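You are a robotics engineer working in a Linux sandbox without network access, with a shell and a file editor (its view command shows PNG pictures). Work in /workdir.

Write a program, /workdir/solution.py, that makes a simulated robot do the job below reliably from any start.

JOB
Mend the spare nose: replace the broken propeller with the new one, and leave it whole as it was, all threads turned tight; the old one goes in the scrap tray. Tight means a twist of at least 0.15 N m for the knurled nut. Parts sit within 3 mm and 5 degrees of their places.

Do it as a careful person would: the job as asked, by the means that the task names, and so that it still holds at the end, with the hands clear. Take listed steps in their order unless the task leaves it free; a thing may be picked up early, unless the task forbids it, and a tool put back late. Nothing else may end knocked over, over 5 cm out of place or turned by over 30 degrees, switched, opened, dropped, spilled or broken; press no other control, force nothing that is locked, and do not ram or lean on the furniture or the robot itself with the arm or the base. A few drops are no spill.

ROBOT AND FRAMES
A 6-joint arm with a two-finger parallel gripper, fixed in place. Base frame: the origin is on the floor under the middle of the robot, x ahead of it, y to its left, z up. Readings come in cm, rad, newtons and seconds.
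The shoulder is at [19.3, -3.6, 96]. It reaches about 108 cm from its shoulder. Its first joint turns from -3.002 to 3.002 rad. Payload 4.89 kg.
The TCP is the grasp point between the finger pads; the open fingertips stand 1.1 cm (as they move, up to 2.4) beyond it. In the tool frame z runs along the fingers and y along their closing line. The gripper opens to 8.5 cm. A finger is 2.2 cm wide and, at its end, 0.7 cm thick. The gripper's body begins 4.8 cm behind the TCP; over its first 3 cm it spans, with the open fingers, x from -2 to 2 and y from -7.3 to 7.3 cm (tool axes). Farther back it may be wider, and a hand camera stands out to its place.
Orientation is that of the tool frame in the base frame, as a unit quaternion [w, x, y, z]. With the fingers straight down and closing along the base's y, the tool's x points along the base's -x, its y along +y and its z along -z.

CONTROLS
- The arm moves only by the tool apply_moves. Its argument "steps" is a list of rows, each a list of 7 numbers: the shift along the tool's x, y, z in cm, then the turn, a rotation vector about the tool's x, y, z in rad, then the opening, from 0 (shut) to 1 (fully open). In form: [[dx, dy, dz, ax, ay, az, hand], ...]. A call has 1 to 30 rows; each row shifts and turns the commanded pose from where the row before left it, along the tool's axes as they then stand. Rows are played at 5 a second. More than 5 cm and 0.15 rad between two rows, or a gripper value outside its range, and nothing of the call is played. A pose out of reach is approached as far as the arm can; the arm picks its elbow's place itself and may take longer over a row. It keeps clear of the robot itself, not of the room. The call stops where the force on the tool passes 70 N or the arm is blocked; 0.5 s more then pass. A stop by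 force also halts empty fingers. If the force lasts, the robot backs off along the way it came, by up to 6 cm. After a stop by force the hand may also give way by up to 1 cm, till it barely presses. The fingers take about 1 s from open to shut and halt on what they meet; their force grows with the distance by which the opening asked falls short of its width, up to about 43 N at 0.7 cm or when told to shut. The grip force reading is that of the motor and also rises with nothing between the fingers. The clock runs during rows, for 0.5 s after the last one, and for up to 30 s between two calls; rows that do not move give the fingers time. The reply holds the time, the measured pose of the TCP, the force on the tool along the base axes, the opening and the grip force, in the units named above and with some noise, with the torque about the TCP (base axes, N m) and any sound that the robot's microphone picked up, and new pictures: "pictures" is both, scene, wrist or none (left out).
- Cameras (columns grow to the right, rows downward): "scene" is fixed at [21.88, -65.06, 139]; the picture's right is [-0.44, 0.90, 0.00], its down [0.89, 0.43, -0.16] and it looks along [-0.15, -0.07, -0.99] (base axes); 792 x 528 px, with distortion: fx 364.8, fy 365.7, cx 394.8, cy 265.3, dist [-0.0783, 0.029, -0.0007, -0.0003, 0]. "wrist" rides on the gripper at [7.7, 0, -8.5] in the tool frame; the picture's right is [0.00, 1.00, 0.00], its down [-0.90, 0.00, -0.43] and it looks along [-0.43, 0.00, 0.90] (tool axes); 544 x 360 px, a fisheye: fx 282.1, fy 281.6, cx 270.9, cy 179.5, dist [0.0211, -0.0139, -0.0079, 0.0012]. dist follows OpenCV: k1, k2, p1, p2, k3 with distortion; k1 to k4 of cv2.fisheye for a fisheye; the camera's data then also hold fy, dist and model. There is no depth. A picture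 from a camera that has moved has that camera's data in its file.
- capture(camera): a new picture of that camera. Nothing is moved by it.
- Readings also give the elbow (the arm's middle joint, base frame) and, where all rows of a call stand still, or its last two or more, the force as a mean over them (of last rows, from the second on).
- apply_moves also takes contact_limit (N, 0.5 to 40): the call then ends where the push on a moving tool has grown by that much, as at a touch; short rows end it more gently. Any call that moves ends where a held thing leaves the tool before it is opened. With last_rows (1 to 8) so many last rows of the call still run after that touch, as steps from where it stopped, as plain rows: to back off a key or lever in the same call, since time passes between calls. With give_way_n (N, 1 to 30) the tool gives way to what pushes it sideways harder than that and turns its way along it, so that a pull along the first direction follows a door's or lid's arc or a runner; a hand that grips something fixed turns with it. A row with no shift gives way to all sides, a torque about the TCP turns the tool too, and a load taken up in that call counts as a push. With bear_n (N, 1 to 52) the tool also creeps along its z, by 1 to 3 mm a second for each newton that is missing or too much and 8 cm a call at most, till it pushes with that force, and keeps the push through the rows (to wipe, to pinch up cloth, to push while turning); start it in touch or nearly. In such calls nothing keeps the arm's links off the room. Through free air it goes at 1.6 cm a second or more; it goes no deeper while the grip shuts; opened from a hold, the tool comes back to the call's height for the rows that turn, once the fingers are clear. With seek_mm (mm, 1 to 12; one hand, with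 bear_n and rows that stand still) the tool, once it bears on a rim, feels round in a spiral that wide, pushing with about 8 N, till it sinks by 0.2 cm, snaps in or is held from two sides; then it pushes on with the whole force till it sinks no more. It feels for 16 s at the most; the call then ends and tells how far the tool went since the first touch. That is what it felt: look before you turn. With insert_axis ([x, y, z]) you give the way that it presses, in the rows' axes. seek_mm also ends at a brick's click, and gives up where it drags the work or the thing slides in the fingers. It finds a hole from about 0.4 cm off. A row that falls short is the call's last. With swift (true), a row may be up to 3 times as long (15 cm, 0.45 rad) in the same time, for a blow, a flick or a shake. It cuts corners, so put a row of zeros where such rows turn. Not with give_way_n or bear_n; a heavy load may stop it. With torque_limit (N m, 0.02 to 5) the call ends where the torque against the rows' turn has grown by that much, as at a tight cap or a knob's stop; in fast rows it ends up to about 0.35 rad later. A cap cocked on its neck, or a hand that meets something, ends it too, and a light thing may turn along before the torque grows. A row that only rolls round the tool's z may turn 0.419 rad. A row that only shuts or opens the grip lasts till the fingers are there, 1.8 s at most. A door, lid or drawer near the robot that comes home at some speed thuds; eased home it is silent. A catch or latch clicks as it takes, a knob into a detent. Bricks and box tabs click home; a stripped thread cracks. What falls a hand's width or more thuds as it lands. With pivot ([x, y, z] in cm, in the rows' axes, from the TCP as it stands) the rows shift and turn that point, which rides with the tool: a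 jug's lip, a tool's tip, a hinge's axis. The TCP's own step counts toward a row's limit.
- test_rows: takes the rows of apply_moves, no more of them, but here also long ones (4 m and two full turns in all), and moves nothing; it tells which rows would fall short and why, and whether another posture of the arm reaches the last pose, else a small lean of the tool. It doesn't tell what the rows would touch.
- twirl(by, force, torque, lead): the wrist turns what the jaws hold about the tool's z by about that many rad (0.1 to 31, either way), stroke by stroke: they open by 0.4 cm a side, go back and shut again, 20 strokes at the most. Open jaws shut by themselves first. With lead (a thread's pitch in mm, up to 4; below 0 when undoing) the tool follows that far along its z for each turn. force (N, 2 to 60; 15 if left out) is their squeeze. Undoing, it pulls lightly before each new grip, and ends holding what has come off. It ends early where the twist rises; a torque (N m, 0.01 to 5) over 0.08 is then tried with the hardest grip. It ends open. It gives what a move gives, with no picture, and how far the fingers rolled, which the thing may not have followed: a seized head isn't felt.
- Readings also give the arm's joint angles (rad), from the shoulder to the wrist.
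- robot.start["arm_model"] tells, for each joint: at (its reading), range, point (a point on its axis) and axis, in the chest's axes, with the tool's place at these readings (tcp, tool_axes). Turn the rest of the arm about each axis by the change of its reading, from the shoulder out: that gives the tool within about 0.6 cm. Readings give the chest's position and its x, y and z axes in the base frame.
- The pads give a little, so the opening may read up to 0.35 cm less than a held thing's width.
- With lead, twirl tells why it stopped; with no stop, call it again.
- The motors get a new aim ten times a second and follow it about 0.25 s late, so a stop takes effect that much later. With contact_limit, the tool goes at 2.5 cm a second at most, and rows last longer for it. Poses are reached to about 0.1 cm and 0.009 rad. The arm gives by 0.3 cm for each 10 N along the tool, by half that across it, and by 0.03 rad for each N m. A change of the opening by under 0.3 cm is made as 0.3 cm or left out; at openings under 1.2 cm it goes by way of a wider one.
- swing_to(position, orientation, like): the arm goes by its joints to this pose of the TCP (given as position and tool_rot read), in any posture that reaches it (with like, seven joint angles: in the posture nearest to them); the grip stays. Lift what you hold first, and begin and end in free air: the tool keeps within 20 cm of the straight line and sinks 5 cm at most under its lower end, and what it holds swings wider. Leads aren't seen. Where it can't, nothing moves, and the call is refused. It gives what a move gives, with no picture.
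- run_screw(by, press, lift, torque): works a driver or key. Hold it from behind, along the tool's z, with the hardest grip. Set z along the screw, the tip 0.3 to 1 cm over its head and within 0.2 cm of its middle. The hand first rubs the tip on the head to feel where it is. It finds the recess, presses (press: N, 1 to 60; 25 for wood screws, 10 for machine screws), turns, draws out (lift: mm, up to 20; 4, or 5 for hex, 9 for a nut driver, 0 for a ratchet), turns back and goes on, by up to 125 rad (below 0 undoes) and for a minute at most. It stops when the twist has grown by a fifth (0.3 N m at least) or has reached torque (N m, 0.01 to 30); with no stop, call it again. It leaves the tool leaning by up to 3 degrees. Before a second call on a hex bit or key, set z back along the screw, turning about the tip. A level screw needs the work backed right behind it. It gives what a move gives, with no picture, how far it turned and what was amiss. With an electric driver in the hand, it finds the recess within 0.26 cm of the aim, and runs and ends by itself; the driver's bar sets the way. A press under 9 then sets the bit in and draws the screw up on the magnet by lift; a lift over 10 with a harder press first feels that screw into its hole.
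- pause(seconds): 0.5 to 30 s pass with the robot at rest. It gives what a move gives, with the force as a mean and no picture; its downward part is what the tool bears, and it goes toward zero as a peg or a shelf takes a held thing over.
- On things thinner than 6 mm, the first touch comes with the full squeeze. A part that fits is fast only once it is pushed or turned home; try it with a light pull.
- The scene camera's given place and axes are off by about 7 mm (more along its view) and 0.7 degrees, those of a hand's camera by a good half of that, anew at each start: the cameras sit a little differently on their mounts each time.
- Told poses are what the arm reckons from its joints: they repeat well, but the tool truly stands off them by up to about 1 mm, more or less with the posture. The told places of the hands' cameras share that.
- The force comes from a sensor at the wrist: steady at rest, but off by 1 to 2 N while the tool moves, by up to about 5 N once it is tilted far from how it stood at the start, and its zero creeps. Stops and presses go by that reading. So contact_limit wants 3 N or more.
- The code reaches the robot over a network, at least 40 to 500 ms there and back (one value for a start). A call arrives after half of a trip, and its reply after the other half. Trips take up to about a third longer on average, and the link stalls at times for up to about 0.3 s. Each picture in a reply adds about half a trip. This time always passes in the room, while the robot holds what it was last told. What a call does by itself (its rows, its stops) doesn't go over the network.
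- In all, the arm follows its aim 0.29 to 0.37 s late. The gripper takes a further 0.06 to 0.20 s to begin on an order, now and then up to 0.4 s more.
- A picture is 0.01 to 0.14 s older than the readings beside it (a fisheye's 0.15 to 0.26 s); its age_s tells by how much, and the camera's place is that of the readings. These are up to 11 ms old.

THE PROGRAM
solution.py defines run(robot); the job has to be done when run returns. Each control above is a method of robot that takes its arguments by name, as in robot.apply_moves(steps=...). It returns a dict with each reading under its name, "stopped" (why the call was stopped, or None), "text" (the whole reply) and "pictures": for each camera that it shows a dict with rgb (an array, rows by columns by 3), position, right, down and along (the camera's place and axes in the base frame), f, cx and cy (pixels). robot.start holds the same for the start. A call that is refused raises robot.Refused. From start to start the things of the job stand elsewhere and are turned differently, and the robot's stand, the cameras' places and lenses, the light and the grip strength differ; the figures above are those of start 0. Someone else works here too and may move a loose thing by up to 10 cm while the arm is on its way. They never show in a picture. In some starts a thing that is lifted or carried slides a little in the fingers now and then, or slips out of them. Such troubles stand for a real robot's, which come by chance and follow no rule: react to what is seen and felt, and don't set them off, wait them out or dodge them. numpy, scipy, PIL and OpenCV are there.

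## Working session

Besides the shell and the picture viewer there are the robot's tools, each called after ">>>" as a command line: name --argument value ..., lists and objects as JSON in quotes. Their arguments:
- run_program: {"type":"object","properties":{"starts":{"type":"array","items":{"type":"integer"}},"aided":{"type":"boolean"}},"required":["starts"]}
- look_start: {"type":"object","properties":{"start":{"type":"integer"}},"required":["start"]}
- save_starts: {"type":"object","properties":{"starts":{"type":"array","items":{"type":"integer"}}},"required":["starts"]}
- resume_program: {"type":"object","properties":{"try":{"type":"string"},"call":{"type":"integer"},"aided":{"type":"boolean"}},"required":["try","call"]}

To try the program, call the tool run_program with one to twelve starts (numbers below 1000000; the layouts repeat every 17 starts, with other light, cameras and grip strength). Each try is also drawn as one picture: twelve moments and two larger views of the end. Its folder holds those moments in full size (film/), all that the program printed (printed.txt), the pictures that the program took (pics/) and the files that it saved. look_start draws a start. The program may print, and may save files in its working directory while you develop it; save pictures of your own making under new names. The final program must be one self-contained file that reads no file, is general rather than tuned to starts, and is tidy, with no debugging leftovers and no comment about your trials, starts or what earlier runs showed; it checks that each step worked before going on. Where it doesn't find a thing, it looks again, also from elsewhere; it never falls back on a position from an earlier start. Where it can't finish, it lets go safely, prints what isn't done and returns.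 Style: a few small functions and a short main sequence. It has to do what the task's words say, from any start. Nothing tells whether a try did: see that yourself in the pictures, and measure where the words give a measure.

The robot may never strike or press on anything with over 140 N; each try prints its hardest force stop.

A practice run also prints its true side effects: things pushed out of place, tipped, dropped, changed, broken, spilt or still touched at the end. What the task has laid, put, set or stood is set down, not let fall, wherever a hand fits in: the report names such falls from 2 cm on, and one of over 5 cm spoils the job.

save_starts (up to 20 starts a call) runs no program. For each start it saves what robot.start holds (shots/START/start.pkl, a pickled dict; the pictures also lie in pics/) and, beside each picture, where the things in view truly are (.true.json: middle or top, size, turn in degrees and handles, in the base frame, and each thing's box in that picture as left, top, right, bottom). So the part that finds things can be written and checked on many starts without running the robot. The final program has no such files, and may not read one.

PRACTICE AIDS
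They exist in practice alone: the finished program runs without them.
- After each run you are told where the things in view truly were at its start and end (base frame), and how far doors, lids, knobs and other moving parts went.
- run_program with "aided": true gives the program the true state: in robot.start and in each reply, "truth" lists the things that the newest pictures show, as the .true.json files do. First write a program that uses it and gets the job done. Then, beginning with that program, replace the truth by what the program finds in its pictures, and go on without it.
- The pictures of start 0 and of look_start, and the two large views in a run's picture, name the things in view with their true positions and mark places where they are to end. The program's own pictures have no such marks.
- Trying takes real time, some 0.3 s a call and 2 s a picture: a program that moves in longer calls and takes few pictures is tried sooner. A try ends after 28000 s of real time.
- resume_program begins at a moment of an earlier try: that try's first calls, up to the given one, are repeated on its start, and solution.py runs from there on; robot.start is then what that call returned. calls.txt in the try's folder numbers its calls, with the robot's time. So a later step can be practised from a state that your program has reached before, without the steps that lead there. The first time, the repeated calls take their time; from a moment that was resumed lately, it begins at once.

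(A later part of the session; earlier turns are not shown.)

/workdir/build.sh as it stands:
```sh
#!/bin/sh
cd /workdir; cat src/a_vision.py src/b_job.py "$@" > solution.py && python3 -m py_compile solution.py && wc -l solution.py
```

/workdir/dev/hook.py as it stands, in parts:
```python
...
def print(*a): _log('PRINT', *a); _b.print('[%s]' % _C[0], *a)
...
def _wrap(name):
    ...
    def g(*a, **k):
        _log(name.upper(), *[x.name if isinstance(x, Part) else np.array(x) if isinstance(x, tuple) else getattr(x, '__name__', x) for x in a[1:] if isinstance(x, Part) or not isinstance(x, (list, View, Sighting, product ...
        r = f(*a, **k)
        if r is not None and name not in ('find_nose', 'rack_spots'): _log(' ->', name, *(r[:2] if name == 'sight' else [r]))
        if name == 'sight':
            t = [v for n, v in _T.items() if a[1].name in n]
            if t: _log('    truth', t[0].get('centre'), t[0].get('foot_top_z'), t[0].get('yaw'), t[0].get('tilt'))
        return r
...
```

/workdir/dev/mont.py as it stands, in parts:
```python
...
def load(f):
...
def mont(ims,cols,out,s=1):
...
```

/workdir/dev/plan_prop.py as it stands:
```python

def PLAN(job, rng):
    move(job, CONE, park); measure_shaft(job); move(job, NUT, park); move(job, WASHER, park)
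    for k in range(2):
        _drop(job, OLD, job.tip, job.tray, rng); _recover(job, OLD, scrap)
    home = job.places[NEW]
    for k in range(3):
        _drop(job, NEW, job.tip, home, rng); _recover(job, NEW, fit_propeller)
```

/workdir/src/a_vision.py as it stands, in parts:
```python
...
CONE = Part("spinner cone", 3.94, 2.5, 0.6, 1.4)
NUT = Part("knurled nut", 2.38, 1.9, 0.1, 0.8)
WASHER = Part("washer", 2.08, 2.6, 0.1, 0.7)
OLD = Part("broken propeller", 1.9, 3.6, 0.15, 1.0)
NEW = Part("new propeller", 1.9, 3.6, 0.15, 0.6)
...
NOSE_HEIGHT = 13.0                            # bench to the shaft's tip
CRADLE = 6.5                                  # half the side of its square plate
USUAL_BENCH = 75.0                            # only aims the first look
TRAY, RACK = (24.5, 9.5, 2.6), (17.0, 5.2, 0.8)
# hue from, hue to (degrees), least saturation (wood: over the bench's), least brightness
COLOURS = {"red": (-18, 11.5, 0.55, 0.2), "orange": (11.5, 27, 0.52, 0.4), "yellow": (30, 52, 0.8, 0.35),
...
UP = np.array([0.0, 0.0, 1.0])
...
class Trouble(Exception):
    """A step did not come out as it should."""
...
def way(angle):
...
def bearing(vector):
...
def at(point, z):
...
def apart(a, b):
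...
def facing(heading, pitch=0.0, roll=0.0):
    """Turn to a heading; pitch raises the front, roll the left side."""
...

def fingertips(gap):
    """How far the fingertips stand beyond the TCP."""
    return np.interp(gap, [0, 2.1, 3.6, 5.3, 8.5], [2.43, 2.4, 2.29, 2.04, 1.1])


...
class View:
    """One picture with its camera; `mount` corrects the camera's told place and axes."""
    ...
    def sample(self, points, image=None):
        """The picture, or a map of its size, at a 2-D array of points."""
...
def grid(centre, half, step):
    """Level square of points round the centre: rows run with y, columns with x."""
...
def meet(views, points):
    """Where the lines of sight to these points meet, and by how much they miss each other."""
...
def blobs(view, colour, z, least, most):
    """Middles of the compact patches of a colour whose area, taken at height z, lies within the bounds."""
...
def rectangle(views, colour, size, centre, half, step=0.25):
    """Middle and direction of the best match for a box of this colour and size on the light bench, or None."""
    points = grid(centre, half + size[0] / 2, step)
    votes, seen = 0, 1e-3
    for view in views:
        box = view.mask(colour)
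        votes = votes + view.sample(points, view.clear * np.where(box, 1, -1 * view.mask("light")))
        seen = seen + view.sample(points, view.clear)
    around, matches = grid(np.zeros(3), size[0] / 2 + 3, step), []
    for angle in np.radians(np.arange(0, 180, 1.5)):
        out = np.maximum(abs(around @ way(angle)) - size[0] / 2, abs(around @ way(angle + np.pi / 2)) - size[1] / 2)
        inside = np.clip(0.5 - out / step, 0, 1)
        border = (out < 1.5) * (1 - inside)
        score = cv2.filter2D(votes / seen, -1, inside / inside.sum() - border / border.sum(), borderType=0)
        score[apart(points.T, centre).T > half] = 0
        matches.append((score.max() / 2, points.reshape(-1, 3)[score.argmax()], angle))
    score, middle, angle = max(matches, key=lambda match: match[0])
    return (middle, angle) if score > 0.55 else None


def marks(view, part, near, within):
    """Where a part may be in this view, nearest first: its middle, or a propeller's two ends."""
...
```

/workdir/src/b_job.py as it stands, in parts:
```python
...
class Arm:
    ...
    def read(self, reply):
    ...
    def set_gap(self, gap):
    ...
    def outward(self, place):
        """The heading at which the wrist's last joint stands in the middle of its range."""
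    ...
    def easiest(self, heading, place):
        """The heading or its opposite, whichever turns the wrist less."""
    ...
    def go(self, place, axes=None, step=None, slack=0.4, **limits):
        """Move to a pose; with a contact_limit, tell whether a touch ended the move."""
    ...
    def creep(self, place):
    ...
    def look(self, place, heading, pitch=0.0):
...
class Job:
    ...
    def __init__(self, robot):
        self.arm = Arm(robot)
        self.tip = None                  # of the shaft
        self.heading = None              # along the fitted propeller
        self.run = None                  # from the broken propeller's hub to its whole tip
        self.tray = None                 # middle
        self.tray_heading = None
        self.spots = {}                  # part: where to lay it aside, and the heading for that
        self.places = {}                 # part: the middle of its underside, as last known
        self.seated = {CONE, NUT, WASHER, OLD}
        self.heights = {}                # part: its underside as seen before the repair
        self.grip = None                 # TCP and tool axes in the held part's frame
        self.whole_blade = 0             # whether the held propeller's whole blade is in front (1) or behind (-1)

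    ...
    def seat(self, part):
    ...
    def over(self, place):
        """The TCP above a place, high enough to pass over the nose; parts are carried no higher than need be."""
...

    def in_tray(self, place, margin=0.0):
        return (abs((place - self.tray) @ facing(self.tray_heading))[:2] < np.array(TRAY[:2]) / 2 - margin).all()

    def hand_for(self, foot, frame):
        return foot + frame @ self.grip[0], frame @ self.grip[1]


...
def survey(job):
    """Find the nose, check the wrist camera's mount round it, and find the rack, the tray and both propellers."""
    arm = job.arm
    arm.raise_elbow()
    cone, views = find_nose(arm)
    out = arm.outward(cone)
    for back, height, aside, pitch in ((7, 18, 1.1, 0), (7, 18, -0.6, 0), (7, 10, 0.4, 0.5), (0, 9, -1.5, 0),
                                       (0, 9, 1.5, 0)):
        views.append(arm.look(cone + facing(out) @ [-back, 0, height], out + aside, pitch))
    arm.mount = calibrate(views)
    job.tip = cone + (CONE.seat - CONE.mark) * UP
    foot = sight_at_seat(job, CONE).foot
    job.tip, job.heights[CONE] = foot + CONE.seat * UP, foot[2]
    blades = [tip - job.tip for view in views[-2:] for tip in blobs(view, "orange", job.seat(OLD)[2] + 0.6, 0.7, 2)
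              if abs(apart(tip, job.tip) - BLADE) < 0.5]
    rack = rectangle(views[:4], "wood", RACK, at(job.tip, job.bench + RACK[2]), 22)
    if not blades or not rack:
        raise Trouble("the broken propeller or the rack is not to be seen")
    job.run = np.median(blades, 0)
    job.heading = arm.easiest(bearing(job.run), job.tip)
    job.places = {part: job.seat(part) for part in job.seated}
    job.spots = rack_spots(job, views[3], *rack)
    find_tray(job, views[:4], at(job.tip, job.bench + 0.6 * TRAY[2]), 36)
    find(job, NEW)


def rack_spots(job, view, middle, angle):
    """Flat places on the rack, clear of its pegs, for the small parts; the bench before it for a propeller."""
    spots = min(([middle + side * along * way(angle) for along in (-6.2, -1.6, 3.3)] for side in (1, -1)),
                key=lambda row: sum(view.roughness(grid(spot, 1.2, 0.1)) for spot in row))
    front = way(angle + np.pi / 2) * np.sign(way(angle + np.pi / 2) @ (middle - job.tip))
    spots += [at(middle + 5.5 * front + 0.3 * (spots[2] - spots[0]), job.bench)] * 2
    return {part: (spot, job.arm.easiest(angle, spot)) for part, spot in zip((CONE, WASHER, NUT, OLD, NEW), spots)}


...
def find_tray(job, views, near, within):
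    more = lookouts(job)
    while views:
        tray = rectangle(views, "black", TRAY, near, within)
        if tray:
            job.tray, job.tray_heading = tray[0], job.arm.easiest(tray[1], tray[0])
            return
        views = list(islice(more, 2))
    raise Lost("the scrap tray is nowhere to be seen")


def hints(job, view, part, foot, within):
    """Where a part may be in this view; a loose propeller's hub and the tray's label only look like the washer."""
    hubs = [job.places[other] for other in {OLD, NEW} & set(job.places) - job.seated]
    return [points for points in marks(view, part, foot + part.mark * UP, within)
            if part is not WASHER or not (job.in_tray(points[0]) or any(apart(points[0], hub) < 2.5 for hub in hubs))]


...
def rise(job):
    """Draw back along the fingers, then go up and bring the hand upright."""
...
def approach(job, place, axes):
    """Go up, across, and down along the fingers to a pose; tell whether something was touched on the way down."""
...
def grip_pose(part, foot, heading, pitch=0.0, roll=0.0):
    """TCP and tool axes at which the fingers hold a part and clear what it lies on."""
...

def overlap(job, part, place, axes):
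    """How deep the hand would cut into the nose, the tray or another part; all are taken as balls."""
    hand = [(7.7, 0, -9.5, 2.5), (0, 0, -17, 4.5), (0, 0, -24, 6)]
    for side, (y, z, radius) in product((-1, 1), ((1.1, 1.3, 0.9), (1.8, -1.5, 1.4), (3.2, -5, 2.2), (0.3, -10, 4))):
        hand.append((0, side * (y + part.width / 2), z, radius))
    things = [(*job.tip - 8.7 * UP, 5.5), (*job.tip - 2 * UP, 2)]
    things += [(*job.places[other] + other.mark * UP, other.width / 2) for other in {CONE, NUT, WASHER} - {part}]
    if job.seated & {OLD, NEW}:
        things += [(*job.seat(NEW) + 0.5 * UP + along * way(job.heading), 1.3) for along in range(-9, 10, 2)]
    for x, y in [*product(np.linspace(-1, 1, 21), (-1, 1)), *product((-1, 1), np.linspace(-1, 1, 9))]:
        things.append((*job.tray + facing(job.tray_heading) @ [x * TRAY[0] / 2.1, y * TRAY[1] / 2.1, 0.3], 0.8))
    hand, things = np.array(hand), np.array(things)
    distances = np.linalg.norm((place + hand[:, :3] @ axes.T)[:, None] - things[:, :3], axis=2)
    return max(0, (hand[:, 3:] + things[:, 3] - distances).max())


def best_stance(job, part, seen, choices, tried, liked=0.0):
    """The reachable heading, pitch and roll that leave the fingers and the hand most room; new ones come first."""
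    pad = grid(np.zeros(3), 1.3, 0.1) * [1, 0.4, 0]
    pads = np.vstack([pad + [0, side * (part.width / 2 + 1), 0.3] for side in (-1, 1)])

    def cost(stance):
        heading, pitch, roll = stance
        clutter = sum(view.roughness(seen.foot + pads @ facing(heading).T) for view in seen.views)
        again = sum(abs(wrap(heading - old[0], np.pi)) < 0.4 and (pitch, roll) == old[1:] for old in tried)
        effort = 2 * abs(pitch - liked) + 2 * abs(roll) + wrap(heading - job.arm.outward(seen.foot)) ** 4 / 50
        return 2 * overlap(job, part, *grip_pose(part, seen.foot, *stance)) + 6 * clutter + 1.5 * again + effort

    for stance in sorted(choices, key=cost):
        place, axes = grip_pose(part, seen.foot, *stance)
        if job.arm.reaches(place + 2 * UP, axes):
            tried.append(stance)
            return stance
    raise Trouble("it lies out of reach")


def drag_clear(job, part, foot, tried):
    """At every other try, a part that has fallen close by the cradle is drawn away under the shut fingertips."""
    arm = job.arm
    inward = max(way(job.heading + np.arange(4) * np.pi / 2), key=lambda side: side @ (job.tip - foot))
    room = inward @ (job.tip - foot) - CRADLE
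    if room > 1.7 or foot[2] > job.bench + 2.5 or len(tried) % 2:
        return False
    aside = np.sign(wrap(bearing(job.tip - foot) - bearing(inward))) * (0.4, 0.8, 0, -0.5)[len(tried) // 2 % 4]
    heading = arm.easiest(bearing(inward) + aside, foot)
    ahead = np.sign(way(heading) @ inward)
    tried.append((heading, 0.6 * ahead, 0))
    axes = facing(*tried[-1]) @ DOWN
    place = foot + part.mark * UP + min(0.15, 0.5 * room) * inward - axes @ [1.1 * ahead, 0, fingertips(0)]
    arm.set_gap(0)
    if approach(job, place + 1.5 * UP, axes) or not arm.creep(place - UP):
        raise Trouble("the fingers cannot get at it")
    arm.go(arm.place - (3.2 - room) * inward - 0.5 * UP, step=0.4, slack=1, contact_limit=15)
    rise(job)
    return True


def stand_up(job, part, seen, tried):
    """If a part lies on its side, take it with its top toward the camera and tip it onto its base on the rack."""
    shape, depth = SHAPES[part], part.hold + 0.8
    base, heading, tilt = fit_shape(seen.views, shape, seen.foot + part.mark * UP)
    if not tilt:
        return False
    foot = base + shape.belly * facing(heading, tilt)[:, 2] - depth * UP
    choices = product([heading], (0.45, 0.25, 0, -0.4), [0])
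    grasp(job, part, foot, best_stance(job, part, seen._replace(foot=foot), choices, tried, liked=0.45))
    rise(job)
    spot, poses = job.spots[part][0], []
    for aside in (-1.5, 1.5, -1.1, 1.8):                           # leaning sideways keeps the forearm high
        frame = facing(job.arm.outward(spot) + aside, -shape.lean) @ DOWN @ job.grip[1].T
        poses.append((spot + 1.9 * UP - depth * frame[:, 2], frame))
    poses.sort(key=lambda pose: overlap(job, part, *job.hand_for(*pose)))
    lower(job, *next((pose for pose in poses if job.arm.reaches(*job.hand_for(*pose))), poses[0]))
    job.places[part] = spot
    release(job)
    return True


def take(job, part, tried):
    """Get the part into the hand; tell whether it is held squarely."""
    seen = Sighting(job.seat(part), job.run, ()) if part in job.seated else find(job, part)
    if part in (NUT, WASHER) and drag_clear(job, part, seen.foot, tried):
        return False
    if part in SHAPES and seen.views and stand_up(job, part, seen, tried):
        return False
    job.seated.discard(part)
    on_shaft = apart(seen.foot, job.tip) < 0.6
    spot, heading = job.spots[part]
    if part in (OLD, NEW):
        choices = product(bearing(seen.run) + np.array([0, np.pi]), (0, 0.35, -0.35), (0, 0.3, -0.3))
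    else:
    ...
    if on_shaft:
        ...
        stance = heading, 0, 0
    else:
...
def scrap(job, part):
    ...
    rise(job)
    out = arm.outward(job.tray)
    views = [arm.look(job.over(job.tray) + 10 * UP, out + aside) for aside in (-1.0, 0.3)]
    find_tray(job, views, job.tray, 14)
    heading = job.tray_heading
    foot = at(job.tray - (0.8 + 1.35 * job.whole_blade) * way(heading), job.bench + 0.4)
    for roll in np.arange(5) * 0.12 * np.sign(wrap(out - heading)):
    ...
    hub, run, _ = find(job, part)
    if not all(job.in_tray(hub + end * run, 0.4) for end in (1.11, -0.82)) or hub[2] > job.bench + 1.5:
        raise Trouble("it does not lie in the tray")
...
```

```bash
cd /workdir && cat > dev/cradle.py <<'E'
import sys,pickle; sys.path.insert(0,'src'); sys.path.insert(0,'dev')
from a_vision import *
from mont import mont
np.set_printoptions(precision=2,suppress=True)
def V(r,k):
    d=pickle.load(open(f'runs/{r}/{k:03d}.pkl','rb')); return View(d['pic'],d['mount'])
tip=np.array([20.43,-85.55,87]); F=facing(-np.pi/4)
vs=[V('025_start108',k) for k in (29,30,31,32)]
pts=[min(blobs(v,'red',80,0.3,2.5),key=lambda p:apart(p,tip-7*F[:,0])) for v in vs]
p,m=meet(vs,pts); print('knob',(p-tip)@F,m)
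ims=[]
for v,z in ((vs[2],75.2),(vs[2],78),(vs[3],75.2),(vs[3],78)):
    g=grid(np.zeros(3),10,0.05)@F.T+at(tip,z); im=np.uint8(v.sample(g)).copy()
    for k in range(0,401,40): im[k,:]=im[k,:]//2; im[:,k]=im[:,k]//2
    ims.append(im)
mont(ims,4,'/tmp/v.png',1)
E
python3 dev/cradle.py
```

```text
Traceback (most recent call last):
  File "/workdir/dev/cradle.py", line 9, in <module>
    pts=[min(blobs(v,'red',80,0.3,2.5),key=lambda p:apart(p,tip-7*F[:,0])) for v in vs]
         ~~~^^^^^^^^^^^^^^^^^^^^^^^^^^^^^^^^^^^^^^^^^^^^^^^^^^^^^^^^^^^^^^
ValueError: min() iterable argument is empty
```

View /tmp/v.png

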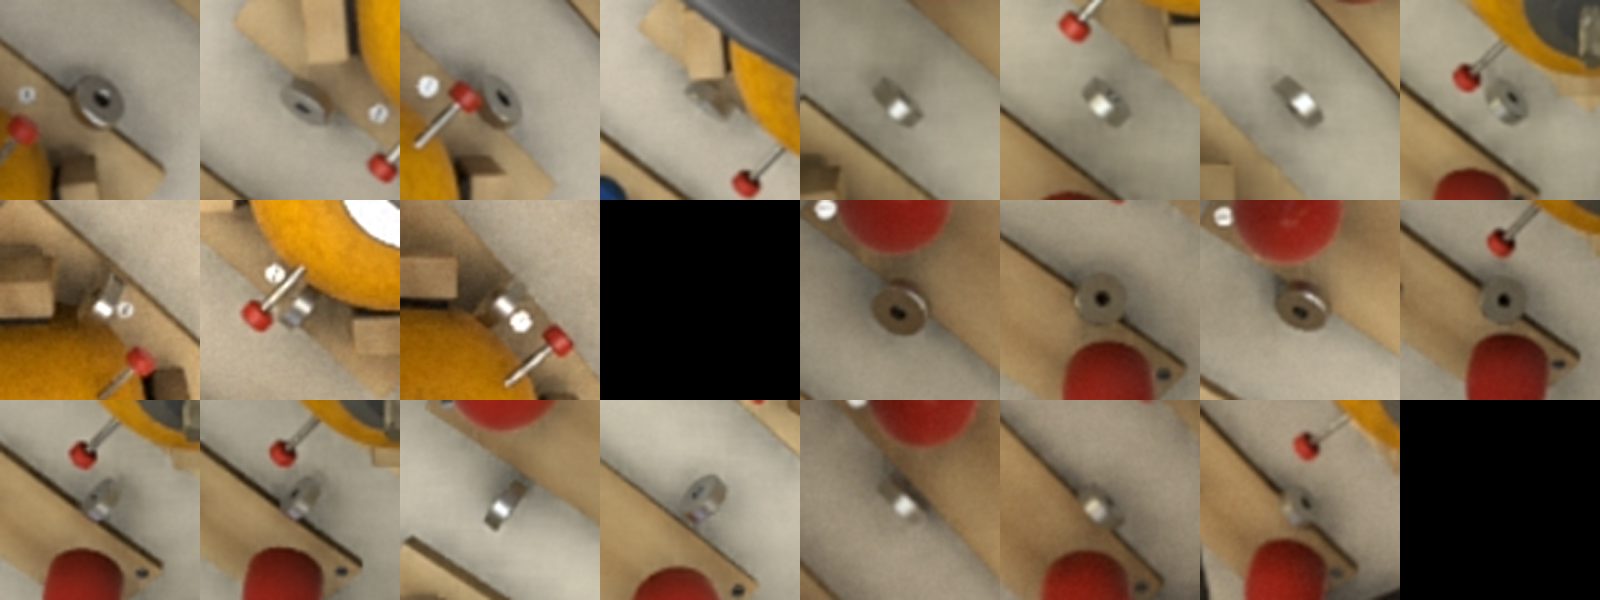

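```bash
cd /workdir && sed -i "s/blobs(v,'red',80,0.3,2.5)/blobs(v,'red',80,0.05,3)/; s/(29,30,31,32)/(30,32,31,33)/" dev/cradle.py && python3 dev/cradle.py
```

```text
knob [-6.1  -0.02 -6.28] 0.03681623541017712
```

View /tmp/v.png

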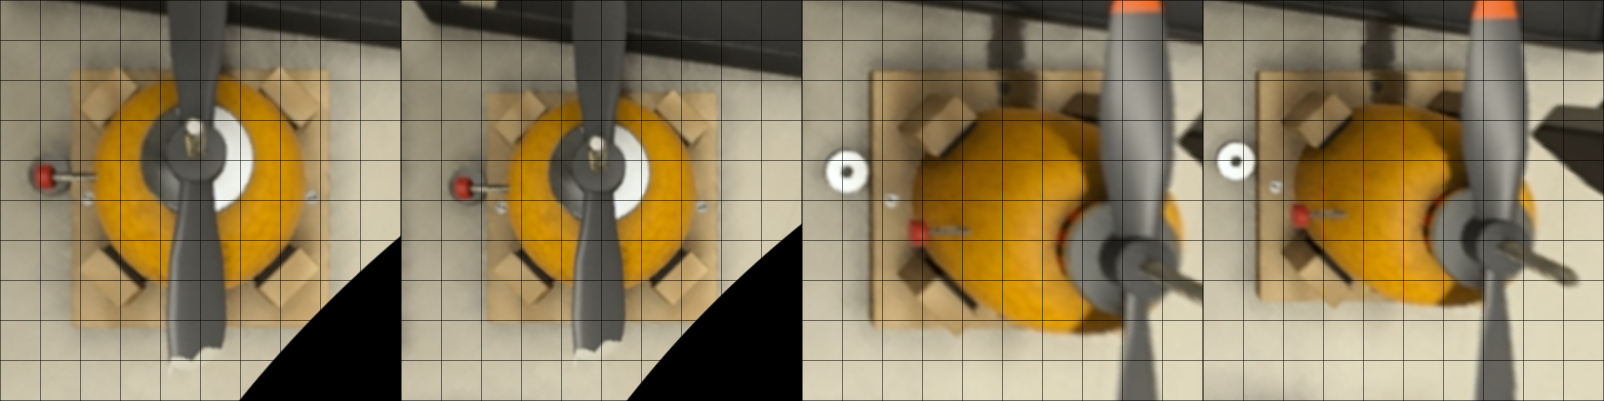

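```bash
cd /workdir && python3 - <<'E'
p='src/a_vision.py'; s=open(p).read()
s=s.replace('''CRADLE = 6.5                                  # half the side of its square plate
''','')
s=s.replace('''TRAY, RACK = (24.5, 9.5, 2.6), (17.0, 5.2, 0.8)
''','''Box = namedtuple("Box", "middle heading size")
TRAY, RACK, CRADLE = (24.5, 9.5, 2.6), (17.0, 5.2, 0.8), (13.0, 13.0, 1.2)
''')
s=s.replace('''def fingertips(gap):''','''def outside(box, places):
    """How far these places lie outside a box, seen from above; below zero inside it."""
    return (abs((places - box.middle) @ facing(box.heading))[..., :2] - np.array(box.size[:2]) / 2).max(-1)


def fingertips(gap):''')
s=s.replace('''    """Middle and direction of the best match for a box of this colour and size on the light bench, or None."""''','''    """The best match for a box of this colour and size on the light bench, or None."""''')
s=s.replace("return (middle, angle) if score > 0.55 else None","return Box(middle, angle, size) if score > 0.55 else None")
open(p,'w').write(s)

p='src/b_job.py'; s=open(p).read()
s=s.replace('''        self.tray = None                 # middle
        self.tray_heading = None
''','''        self.cradle = self.rack = self.tray = None
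''')
a=s.index('    def in_tray'); b=s.index('    def hand_for'); s=s[:a]+s[b:]
s=s.replace('''    rack = rectangle(views[:4], "wood", RACK, at(job.tip, job.bench + RACK[2]), 22)
    if not blades or not rack:''','''    job.rack = rectangle(views[:4], "wood", RACK, at(job.tip, job.bench + RACK[2]), 22)
    if not blades or not job.rack:''')
s=s.replace('''    job.places = {part: job.seat(part) for part in job.seated}
    job.spots = rack_spots(job, views[3], *rack)
''','''    job.cradle = Box(job.tip, job.heading, CRADLE)
    job.places = {part: job.seat(part) for part in job.seated}
    job.spots = rack_spots(job, views[3])
''')
s=s.replace('''def rack_spots(job, view, middle, angle):
    """Flat places on the rack, clear of its pegs, for the small parts; the bench before it for a propeller."""
''','''def rack_spots(job, view):
    """Flat places on the rack, clear of its pegs, for the small parts; the bench before it for a propeller."""
    middle, angle, _ = job.rack
''')
s=s.replace('''        tray = rectangle(views, "black", TRAY, near, within)
        if tray:
            job.tray, job.tray_heading = tray[0], job.arm.easiest(tray[1], tray[0])
            return
''','''        tray = rectangle(views, "black", TRAY, near, within)
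        if tray:
            return tray
''')
s=s.replace("    find_tray(job, views[:4], at(","    job.tray = find_tray(job, views[:4], at(")
s=s.replace('''    return [points for points in marks(view, part, foot + part.mark * UP, within)
            if part is not WASHER or not (job.in_tray(points[0]) or any(apart(points[0], hub) < 2.5 for hub in hubs))]
''','''    return [points for points in marks(view, part, foot + part.mark * UP, within) if part is not WASHER
            or outside(job.tray, points[0]) > 0 and all(apart(points[0], hub) > 2.5 for hub in hubs)]
''')
a=s.index('def overlap'); b=s.index('def best_stance')
s=s[:a]+'''def obstacles(job, part):
    """The nose with its lock pin, the other parts and the edges of the boxes, as balls: x, y, z, radius."""
    pin = job.tip - 6.3 * UP + 6.1 * way(bearing(job.rack.middle - job.tip))
    balls = [(*job.tip - 8.7 * UP, 5.5), (*job.tip - 2 * UP, 2), (*pin, 1)]
    balls += [(*job.places[other] + other.mark * UP, other.width / 2)
              for other in (CONE, NUT, WASHER) if other.name != part.name]
    if job.seated & {OLD, NEW}:
        balls += [(*job.seat(NEW) + 0.5 * UP + along * way(job.heading), 1.3) for along in range(-9, 10, 2)]
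    for middle, heading, size in (job.cradle, job.rack, job.tray):
        for along, side in product(np.linspace(-0.5, 0.5, 21), (-0.5, 0.5)):
            for edge in np.array([[along, side, 1], [side, along, 1]]):
                balls.append((*at(middle, job.bench) + facing(heading) @ (edge * np.subtract(size, 0.7)), 0.6))
    return np.array(balls)


def overlap(balls, part, place, axes):
    """How deep the hand, opened for this part, would cut into these balls."""
    hand = [(7.7, 0, -9.5, 2.5), (0, 0, -17, 4.5), (0, 0, -24, 6)]
    for side, (y, z, radius) in product((-1, 1), ((1.1, 1.3, 0.9), (1.8, -1.5, 1.4), (3.2, -5, 2.2), (0.3, -10, 4))):
        hand.append((0, side * (y + part.width / 2), z, radius))
    hand = np.array(hand)
    distances = np.linalg.norm((place + hand[:, :3] @ axes.T)[:, None] - balls[:, :3], axis=2)
    return max(0, (hand[:, 3:] + balls[:, 3] - distances).max())


'''+s[b:]
s=s.replace('''    pad = grid(np.zeros(3), 1.3, 0.1) * [1, 0.4, 0]
''','''    balls, pad = obstacles(job, part), grid(np.zeros(3), 1.3, 0.1) * [1, 0.4, 0]
''')
s=s.replace("return 2 * overlap(job, part, *grip_pose(","return 2 * overlap(balls, part, *grip_pose(")
s=s.replace("poses.sort(key=lambda pose: overlap(job, part, *job.hand_for(*pose)))","poses.sort(key=lambda pose: overlap(obstacles(job, part), part, *job.hand_for(*pose)))")
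a=s.index('def drag_clear'); b=s.index('def stand_up')
s=s[:a]+'''def drag_clear(job, part, seen, tried):
    """If a part lies too close by something to be gripped, draw it into the open under the shut fingertips."""
    arm, steps = job.arm, np.arange(10)
    paths = seen.foot + way(np.arange(16) * np.pi / 8)[:, None] * steps[:, None]
    room = np.min([outside(job.cradle, paths), outside(job.rack, paths), abs(outside(job.tray, paths))], 0)
    lack = np.maximum(0, (3.8 if part in (OLD, NEW) else 2.6) - room)
    cost = steps + 8 * lack + 99 * (np.maximum.accumulate(lack, 1) > lack[0, 0] + 0.3)
    shift = paths.reshape(-1, 3)[cost.argmin()] - seen.foot
    if not shift.any() or seen.foot[2] > job.bench + 2.5:
        return False
    fingers, choices = part._replace(width=0, hold=1), product(np.arange(12) * np.pi / 6, (0, 0.55), [0])
    place, axes = grip_pose(fingers, seen.foot, *best_stance(job, fingers, seen, choices, tried))
    arm.set_gap(0)
    if approach(job, place + 1.3 * UP, axes) or not arm.creep(place - 1.2 * UP):
        raise Trouble("the fingers cannot get at it")
    arm.go(arm.place + 1.1 * shift - 0.2 * UP, step=0.4, slack=2, contact_limit=12)
    job.places[part] = seen.foot + shift
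    rise(job)
    return True


'''+s[b:]
s=s.replace("    if part in (NUT, WASHER) and drag_clear(job, part, seen.foot, tried):","    if part is not CONE and len(tried) % 2 and drag_clear(job, part, seen, tried):")
s=s.replace('''    out = arm.outward(job.tray)
    views = [arm.look(job.over(job.tray) + 10 * UP, out + aside) for aside in (-1.0, 0.3)]
    find_tray(job, views, job.tray, 14)
    heading = job.tray_heading
    foot = at(job.tray - (0.8''','''    out = arm.outward(job.tray.middle)
    views = [arm.look(job.over(job.tray.middle) + 12 * UP, out + aside) for aside in (-1.0, 0.3)]
    job.tray = find_tray(job, views, job.tray.middle, 14)
    heading = arm.easiest(job.tray.heading, job.tray.middle)
    foot = at(job.tray.middle - (0.8''')
s=s.replace("    if not all(job.in_tray(hub + end * run, 0.4) for end in (1.11, -0.82)) or hub[2] > job.bench + 1.5:","    if max(outside(job.tray, hub + end * run) for end in (1.11, -0.82)) > -0.4 or hub[2] > job.bench + 1.5:")
open(p,'w').write(s)
E
sed -i 's/job.tray_heading/job.tray.heading/; s/job.tip, job.tray, rng/job.tip, job.tray.middle, rng/' dev/drops.py dev/plan_prop.py
sed -i "s/if r is not None and name not in ('find_nose', 'rack_spots')/if r is not None and name not in ('find_nose', 'rack_spots')/" dev/hook.py
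grep -n "tray_heading\|in_tray" src/*.py; ./build.sh dev/hook.py dev/drops.py dev/plan_prop.py; grep -A24 "PRINT DROPPED" runs/031_start110/log.txt | cut -c1-130 | grep -v pic | tail -18
```

```text
1033 solution.py
  #130 apply 440.4 [66.56, -56.08, 92.94] [-0.1, 1.0, -0.4] -0.03 8.52 q7 -1.6 
 -> sight [ 66.36 -56.26  74.04] [-8.09 -3.73 -0.41]
    truth [65.2, -56.7, 74.5] [74.0, 75.0] -155.0 180
BEST_STANCE broken propeller 
 -> best_stance (np.float64(0.4325832384175272), 0, 0.3)
GRASP broken propeller [ 66.36 -56.26  74.04] [0.43 0.   0.3 ] 0.045369713585111826 {'feel': np.True_}
  #133 apply 444.1 [66.56, -56.07, 92.95] [0.0, 1.0, -0.4] -0.04 3.36 q7 -1.6 
  #135 apply 445.9 [67.55, -58.9, 92.97] [-1.0, 0.3, -0.1] -0.02 3.36 q7 -1.4 
  test would fall short: row 1 (row 1: joint 3 at its end (1 is at the shoulder); short by 1.0 cm and 0.035 rad; no c
  #138 apply 451.4 [66.08, -57.52, 83.92] [-0.8, 0.1, 1.1] -0.03 3.36 q7 -1.4 {'contact_limit': 5}
  #139 apply 455.0 [66.81, -57.36, 78.26] [-0.6, -0.1, 0.3] -0.01 3.36 q7 -1.4 {'contact_limit': 5}
  #140 apply 458.3 [66.66, -57.05, 76.87] [-0.3, 0.4, 1.9] 0.02 3.36 q7 -1.4 {'contact_limit': 4}
  #141 apply 459.6 [66.65, -57.04, 77.13] [-0.6, -0.1, 1.2] -0.03 3.36 q7 -1.4 
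  #142 apply 461.9 [66.65, -57.05, 77.23] [-0.3, -0.1, 3.5] -0.02 0.0 q7 -1.4 
PRINT broken propeller: the fingers did not get hold of it
  #143 apply 463.9 [66.63, -57.06, 77.16] [-0.9, 0.0, 0.2] -0.02 1.2 q7 -1.4 
  #144 apply 466.8 [67.19, -58.08, 80.96] [-0.1, 0.2, 0.4] -0.01 1.2 q7 -1.4 
  #146 apply 469.0 [67.16, -58.15, 93.0] [-0.4, 0.1, -0.2] -0.05 1.2 q7 -1.4 
```

>>> run_program --starts '[103,105,109,110]' --aided true

```text
start 103: the program ran to its end; ended at 686 s after 299 calls; force stops 0; side effects: prop broken was dropped, not set down; picture: runs/032_start103/film.png
truly, at the start (base frame, cm): new propeller middle [31.0, -53.7, 76.5], turned -45.0 degrees; spinner cone middle [24.0, -67.8, 86.8], turned -135.0 degrees; broken propeller middle [23.0, -68.8, 83.9], turned -135.0 degrees; scrap tray top [9.8, -77.5, 74.4], turned -114.0 degrees; red tape gun middle [40.8, -44.4, 76.9], turned -43.0 degrees; propeller leaflet middle [43.2, -85.9, 87.3], turned -136.0 degrees
truly, at the end (base frame, cm): new propeller middle [31.0, -53.7, 76.5], turned -45.0 degrees; thick washer middle [12.7, -58.9, 75.1], turned -135.0 degrees; knurled nut middle [16.1, -55.4, 75.3], turned 44.0 degrees; spinner cone middle [9.3, -62.2, 77.1], turned -135.0 degrees; broken propeller middle [20.7, -75.3, 74.5], turned 142.0 degrees; scrap tray top [10.5, -74.9, 74.4], turned -124.0 degrees; red tape gun middle [40.8, -44.4, 76.9], turned -43.0 degrees; scrap tray middle [10.5, -74.9, 75.3], turned -124.0 degrees; propeller leaflet middle [43.2, -85.9, 87.3], turned -136.0 degrees
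truly, parts that move: brown carton right wall turns from 90 (shut) to 0 (open) degrees: 2 at the start, 2 to 2 on the way, 2 at the end; brown carton right top flap turns from 90 (shut) to 0 (open) degrees: -0 at the start, -0 to -0 on the way, -0 at the end; brown carton right bottom flap turns from 90 (shut) to 0 (open) degrees: -0 at the start, -0 to -0 on the way, -0 at the end; brown carton back wall turns from 90 (shut) to 0 (open) degrees: 178 at the start, 178 to 178 on the way, 178 at the end; brown carton back top flap turns from 90 (shut) to 0 (open) degrees: 0 at the start, 0 to 0 on the way, 0 at the end; brown carton back bottom flap turns from 90 (shut) to 0 (open) degrees: 0 at the start, 0 to 0 on the way, 0 at the end
[122] DROPPED broken propeller u 3.2 v -8.3 z [74.0, 75.0] tilt 180 yaw 148.0
[141] broken propeller: the fingers did not get hold of it
[158] broken propeller: the fingers cannot get at it
[177] broken propeller: something is in the way of the fingers
[195] broken propeller: the fingers cannot get at it
[214] broken propeller: something is in the way of the fingers
[256] broken propeller: the fingers did not get hold of it
[273] broken propeller: the fingers cannot get at it
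[292] broken propeller: something is in the way of the fingers
[296] FAILED gave up on the broken propeller

start 105: the program ran to its end; ended at 1142 s after 554 calls; force stops 0; side effects: none; picture: runs/032_start105/film.png
truly, at the start (base frame, cm): new propeller middle [27.5, -71.3, 76.5], turned -45.0 degrees; spinner cone middle [20.4, -85.5, 86.8], turned -135.0 degrees; broken propeller middle [19.5, -86.4, 83.9], turned -135.0 degrees; scrap tray top [-1.1, -94.4, 74.4], turned -124.0 degrees
truly, at the end (base frame, cm): new propeller middle [8.3, -68.6, 74.5], turned 50.0 degrees; thick washer middle [9.0, -76.3, 75.1], turned -135.0 degrees; knurled nut middle [12.4, -72.9, 75.3], turned 45.0 degrees; spinner cone middle [5.7, -79.7, 77.1], turned -135.0 degrees; broken propeller middle [-1.9, -94.1, 74.9], turned 147.0 degrees; scrap tray top [-1.1, -94.4, 74.4], turned -124.0 degrees; red tape gun middle [37.2, -62.1, 76.9], turned -43.0 degrees; propeller leaflet middle [36.0, -103.8, 87.3], turned -133.0 degrees
truly, parts that move: brown carton right wall turns from 90 (shut) to 0 (open) degrees: 2 at the start, 2 to 2 on the way, 2 at the end; brown carton right top flap turns from 90 (shut) to 0 (open) degrees: -0 at the start, -0 to -0 on the way, -0 at the end; brown carton right bottom flap turns from 90 (shut) to 0 (open) degrees: -0 at the start, -0 to -0 on the way, -0 at the end; brown carton back wall turns from 90 (shut) to 0 (open) degrees: 178 at the start, 178 to 178 on the way, 178 at the end; brown carton back top flap turns from 90 (shut) to 0 (open) degrees: 0 at the start, 0 to 0 on the way, 0 at the end; brown carton back bottom flap turns from 90 (shut) to 0 (open) degrees: 0 at the start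, 0 to 0 on the way, 0 at the end
[143] DROPPED broken propeller u -5.6 v -12.3 z [74.0, 75.0] tilt 180 yaw 173.0
[206]    recovered in 63 u -10.0 v -21.9 z [74.4, 75.4] tilt 180 yaw -33.0
[267] DROPPED broken propeller u 2.1 v -10.5 z [74.0, 75.0] tilt 0 yaw 167.0
[352]    recovered in 85 u -9.6 v -21.8 z [74.4, 75.4] tilt 0 yaw 147.0
[378] DROPPED new propeller u -0.3 v 16.1 z [73.8, 75.7] tilt 15 yaw -173.0
[408] new propeller: it does not go down the shaft
[443] new propeller: the fingers did not get hold of it
[471] new propeller: the fingers did not get hold of it
[547] new propeller: the fingers did not get hold of it
[550] FAILED gave up on the new propeller

start 109: the program ran to its end; ended at 572 s after 171 calls; force stops 0; side effects: prop broken was dropped, not set down; picture: runs/032_start109/film.png
truly, at the start (base frame, cm): new propeller middle [54.9, -26.0, 76.5], turned 0.0 degrees; spinner cone middle [59.9, -41.0, 86.8], turned -90.0 degrees; broken propeller middle [59.9, -42.3, 83.9], turned -90.0 degrees; scrap tray top [49.5, -59.1, 74.4], turned -87.0 degrees
truly, at the end (base frame, cm): new propeller middle [54.9, -26.0, 76.5], turned 0.0 degrees; thick washer middle [45.5, -42.4, 75.1], turned -90.0 degrees; knurled nut middle [45.5, -37.6, 75.3], turned 89.0 degrees; spinner cone middle [45.4, -47.1, 77.1], turned -90.0 degrees; broken propeller middle [52.2, -56.0, 76.8], turned -131.0 degrees; scrap tray top [49.5, -59.1, 74.4], turned -87.0 degrees; red tape gun middle [55.3, -12.6, 76.9], turned 2.0 degrees; scrap tray middle [49.5, -59.1, 75.3], turned -87.0 degrees
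truly, parts that move: brown carton right wall turns from 90 (shut) to 0 (open) degrees: 2 at the start, 2 to 2 on the way, 2 at the end; brown carton right top flap turns from 90 (shut) to 0 (open) degrees: -0 at the start, -0 to -0 on the way, -0 at the end; brown carton right bottom flap turns from 90 (shut) to 0 (open) degrees: -0 at the start, -0 to -0 on the way, -0 at the end; brown carton back wall turns from 90 (shut) to 0 (open) degrees: 178 at the start, 178 to 178 on the way, 178 at the end; brown carton back top flap turns from 90 (shut) to 0 (open) degrees: 0 at the start, 0 to 0 on the way, 0 at the end; brown carton back bottom flap turns from 90 (shut) to 0 (open) degrees: 0 at the start, 0 to 0 on the way, 0 at the end
[100] DROPPED broken propeller u -7.8 v -15.0 z [73.7, 79.8] tilt 21 yaw -131.0
[168] FAILED the broken propeller is nowhere to be seen

start 110: the program ran to its end; ended at 1329 s after 530 calls; force stops 0; side effects: none; picture: runs/032_start110/film.png
truly, at the start (base frame, cm): new propeller middle [59.9, -31.0, 76.5], turned 0.0 degrees; spinner cone middle [64.9, -46.0, 86.8], turned -90.0 degrees; broken propeller middle [64.9, -47.4, 83.9], turned -90.0 degrees; scrap tray top [63.7, -67.8, 74.4], turned -89.0 degrees
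truly, at the end (base frame, cm): new propeller middle [61.0, -34.1, 74.5], turned -171.0 degrees; thick washer middle [50.4, -47.7, 75.1], turned -90.0 degrees; knurled nut middle [50.2, -42.7, 75.3], turned 98.0 degrees; spinner cone middle [50.4, -52.2, 77.1], turned -77.0 degrees; broken propeller middle [62.8, -68.3, 74.9], turned 2.0 degrees; scrap tray top [63.7, -67.8, 74.4], turned -89.0 degrees; red tape gun middle [60.3, -17.6, 76.9], turned 2.0 degrees
truly, parts that move: brown carton right wall turns from 90 (shut) to 0 (open) degrees: 2 at the start, 2 to 2 on the way, 2 at the end; brown carton right top flap turns from 90 (shut) to 0 (open) degrees: -0 at the start, -0 to -0 on the way, -0 at the end; brown carton right bottom flap turns from 90 (shut) to 0 (open) degrees: -0 at the start, -0 to -0 on the way, -0 at the end; brown carton back wall turns from 90 (shut) to 0 (open) degrees: 178 at the start, 178 to 178 on the way, 178 at the end; brown carton back top flap turns from 90 (shut) to 0 (open) degrees: 0 at the start, 0 to 0 on the way, 0 at the end; brown carton back bottom flap turns from 90 (shut) to 0 (open) degrees: 0 at the start, 0 to 0 on the way, 0 at the end
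[122] DROPPED broken propeller u 2.4 v -11.4 z [74.0, 75.0] tilt 180 yaw -142.0
[174]    recovered in 52 u -1.7 v -22.5 z [74.4, 75.4] tilt 180 yaw -179.0
[201] DROPPED broken propeller u 2.4 v -11.3 z [74.0, 75.0] tilt 0 yaw 21.0
[224] broken propeller: it slipped out of the fingers
[274]    recovered in 73 u -2.1 v -22.4 z [74.4, 75.4] tilt 0 yaw 2.0
[293] DROPPED new propeller u -3.3 v 10.1 z [74.0, 75.0] tilt 180 yaw -142.0
[329]    recovered in 36 u 0.0 v -0.1 z [83.4, 84.4] tilt 180 yaw 89.0
[347] DROPPED new propeller u -5.6 v 10.3 z [73.6, 75.7] tilt 177 yaw 30.0
[389]    recovered in 42 u 0.0 v -0.1 z [83.4, 84.4] tilt 180 yaw -88.0
[406] DROPPED new propeller u -4.0 v 11.9 z [74.0, 75.0] tilt 0 yaw -171.0
[419] new propeller: something is in the way of the fingers
[431] new propeller: something is in the way of the hand
[445] new propeller: something is in the way of the fingers
[459] new propeller: something is in the way of the fingers
[471] new propeller: something is in the way of the hand
[483] new propeller: something is in the way of the hand
[495] new propeller: something is in the way of the hand
[510] new propeller: the fingers did not get hold of it
[524] new propeller: something is in the way of the fingers
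[527] FAILED gave up on the new propeller
```

```bash
cd /workdir && grep -A215 "PRINT DROPPED new" runs/032_start105/log.txt | grep -E "PRINT|GRASP|FIT|LOWER|sight|truth|contact_limit': 4|bear|drag_clear|^  #4(4[0-2]|69|70)" | cut -c1-190
```

```text
PRINT DROPPED new propeller u -0.3 v 16.1 z [73.8, 75.7] tilt 15 yaw -173.0
 -> sight [ 31.27 -73.83  74.26] [-8.98 -1.04  0.15]
    truth [31.5, -73.9, 74.7] [73.8, 75.7] -173.0 15
GRASP new propeller [ 31.27 -73.83  74.26] [0.11 0.   0.  ] -0.01600753344562399 {'feel': np.True_}
  #395 apply 763.3 [31.27, -73.87, 76.89] [0.5, -0.7, 0.6] -0.04 3.35 q7 -1.5 {'contact_limit': 4}
FIT new propeller 
  #406 apply 780.9 [20.37, -85.43, 89.9] [0.1, -0.3, 0.9] -0.03 2.02 q7 0.8 {'contact_limit': 4}
  #407 apply 784.7 [20.4, -85.32, 89.13] [0.4, -0.6, 1.1] -0.01 2.02 q7 0.8 {'bear_n': 6, 'seek_mm': 4} the tool went since the first touch: [0.06, 0.14, -0.77] stopped in row 3: it sank and
  #408 apply 789.6 [20.42, -85.35, 89.08] [-0.4, -0.1, 1.0] -0.03 2.02 q7 0.8 {'bear_n': 6, 'seek_mm': 8} the tool went since the first touch: [0.02, -0.03, -0.05] stopped in row 3: it sank 
PRINT new propeller: it does not go down the shaft
LOWER [  8.13 -69.26  73.91] 
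  #415 apply 806.8 [8.18, -69.19, 77.05] [0.3, -0.8, 0.5] -0.03 2.02 q7 0.6 {'contact_limit': 4}
 -> sight [  7.98 -69.25  73.93] [ 6.42  6.37 -0.02]
    truth [8.1, -69.4, 74.5] [74.0, 75.0] 45.0 0
  #428 apply 840.3 [7.99, -69.22, 77.41] [0.2, -0.1, 0.3] -0.03 0.0 q7 0.9 {'contact_limit': 4}
 -> drag_clear True
 -> sight [  7.55 -68.28  73.86] [6.44 6.39 0.02]
    truth [7.7, -68.4, 74.5] [74.0, 75.0] 45.0 0
GRASP new propeller [  7.55 -68.28  73.86] [3.92 0.   0.3 ] -0.001973671403861607 {'feel': np.True_}
  #440 apply 871.4 [6.64, -67.49, 77.95] [0.6, -0.7, 0.4] 0.01 3.35 q7 0.5 {'contact_limit': 5}
  #441 apply 874.1 [6.94, -67.67, 76.88] [0.5, 0.1, 0.9] -0.03 3.35 q7 0.5 {'contact_limit': 4}
  #442 apply 875.2 [6.95, -67.68, 77.09] [0.4, -0.1, 0.5] -0.01 3.35 q7 0.5 
PRINT new propeller: the fingers did not get hold of it
 -> sight [  8.1  -68.79  73.91] [6.24 6.56 0.07]
    truth [8.3, -68.9, 74.5] [74.0, 75.0] 47.0 0
  #456 apply 912.4 [8.08, -68.81, 77.42] [0.1, 0.1, 0.6] -0.02 0.0 q7 0.4 {'contact_limit': 4}
 -> drag_clear True
 -> sight [  8.16 -67.71  73.9 ] [6.3  6.51 0.05]
    truth [8.3, -67.8, 74.5] [74.0, 75.0] 46.0 0
GRASP new propeller [  8.16 -67.71  73.9 ] [ 3.94  0.   -0.3 ] -0.005919237502568232 {'feel': np.True_}
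  #469 apply 946.1 [8.81, -68.37, 76.9] [-0.5, 0.2, 0.0] -0.06 3.38 q7 0.7 {'contact_limit': 4}
  #470 apply 947.3 [8.84, -68.38, 77.11] [-0.7, 0.2, -0.8] -0.07 3.38 q7 0.7 
PRINT new propeller: the fingers did not get hold of it
 -> sight [  7.55 -67.15  73.94] [6.19 6.61 0.03]
    truth [7.7, -67.2, 74.5] [74.0, 75.0] 47.0 0
 -> drag_clear False
GRASP new propeller [  7.55 -67.15  73.94] [3.96 0.35 0.  ] -0.0030773507155572913 {'feel': np.True_}
  #484 apply 984.6 [7.83, -66.92, 76.59] [1.2, 0.0, -0.3] -0.07 3.49 q7 0.6 {'contact_limit': 4}
LOWER [  8.13 -69.26  73.91] 
  #492 apply 1005.0 [8.39, -69.1, 76.82] [1.1, 0.0, -0.3] -0.07 1.87 q7 0.7 {'contact_limit': 4}
 -> sight [  7.98 -69.29  73.92] [ 6.43  6.36 -0.01]
    truth [8.1, -69.4, 74.5] [74.0, 75.0] 45.0 0
GRASP new propeller [  7.98 -69.29  73.92] [ 3.92 -0.35  0.  ] 0.0014598236113353587 {'feel': np.True_}
  #507 apply 1040.1 [7.58, -69.55, 76.58] [-1.0, -0.4, 1.1] -0.03 3.46 q7 0.5 {'contact_limit': 4}
LOWER [  8.13 -69.26  73.91] 
  #518 apply 1060.3 [7.95, -69.37, 76.81] [-1.1, 0.2, 1.0] -0.08 1.87 q7 0.5 {'contact_limit': 4}
 -> sight [  8.19 -68.99  73.97] [6.4  6.37 0.04]
    truth [8.4, -69.1, 74.5] [74.0, 75.0] 45.0 0
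  #532 apply 1097.7 [8.22, -69.04, 77.4] [-0.2, 0.3, 0.0] -0.02 0.0 q7 -1.2 {'contact_limit': 4}
 -> drag_clear True
 -> sight [  7.75 -68.    73.84] [6.48 6.36 0.05]
    truth [7.9, -68.1, 74.5] [74.0, 75.0] 44.0 0
GRASP new propeller [  7.75 -68.    73.84] [3.92 0.35 0.3 ] -0.0060153730165898945 {'feel': np.True_}
  #545 apply 1128.7 [7.46, -66.93, 77.11] [1.7, -0.1, 0.1] -0.12 3.46 q7 0.7 {'contact_limit': 4}
PRINT new propeller: the fingers did not get hold of it
```

```bash
cd /workdir && grep -A3 -B3 "PRINT DROPPED" runs/032_start109/log.txt | grep pic; grep -A9 -B2 "PRINT DROPPED new propeller u -4.0" runs/032_start110/log.txt | grep pic; grep -A12 "PRINT DROPPED" runs/032_start103/log.txt | grep pic; ls runs/032_start109/*.pkl | wc -l
```

```text
  pic 16
  pic 17
  pic 55
  pic 56
  pic 57
  pic 58
  pic 17
  pic 18
  pic 19
43
```

```bash
cd /workdir && python3 dev/mont.py 3 1 runs/032_start109/0{17,18,19}.pkl runs/032_start103/0{18,19}.pkl runs/032_start110/057.pkl; grep -A45 "PRINT DROPPED" runs/032_start103/log.txt | grep -E "sight|stance|DRAG|PRINT|contact" | cut -c1-140; grep -A60 "PRINT DROPPED" runs/032_start109/log.txt | grep -E "SIGHT|pic" | tr '\n' ' '
```

```text
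PRINT DROPPED broken propeller u 3.2 v -8.3 z [74.0, 75.0] tilt 180 yaw 148.0
 -> sight [ 21.52 -76.66  74.09] [-7.53  4.7  -0.52]
 -> best_stance (np.float64(5.725012743827641), 0, 0.3)
  #137 apply 405.2 [19.95, -79.1, 84.0] [-0.2, -0.1, -0.7] -0.01 3.36 q7 -1.1 {'contact_limit': 5}
  #138 apply 408.6 [20.9, -77.67, 78.31] [-0.8, 0.3, -0.3] -0.04 3.36 q7 -1.1 {'contact_limit': 5}
  #139 apply 411.3 [21.05, -77.44, 77.24] [-0.7, 0.3, -0.2] -0.04 3.36 q7 -1.1 {'contact_limit': 4}
PRINT broken propeller: the fingers did not get hold of it
 -> sight [ 21.66 -76.15  74.11] [-7.01  5.41 -0.71]
DRAG_CLEAR broken propeller 
 -> best_stance (np.float64(3.665191429188092), 0, 0)
  #157 apply 437.5 [21.61, -76.17, 84.82] [-0.1, 0.8, 0.1] 0.0 0.0 q7 1.1 {'contact_limit': 5}
  #158 apply 440.8 [21.67, -76.14, 78.98] [0.0, 0.0, 0.6] 0.01 0.0 q7 1.1 {'contact_limit': 5}
PRINT broken propeller: the fingers cannot get at it
SIGHT broken propeller [ 55.17 -51.04  74.02]    pic 17   pic 18   pic 19   pic 20   pic 21   pic 22   pic 23   pic 24 SIGHT broken propeller [ 54.08 -54.51  74.72]    pic 25   pic 26   pic 27   pic 28   pic 29   pic 30   pic 31 SIGHT broken propeller [ 45.6  -34.99  74.72]    pic 32   pic 33   pic 34   pic 35   pic 36 SIGHT broken propeller [ 55.12 -25.23  74.72]    pic 37   pic 38   pic 39   pic 40   pic 41 
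```

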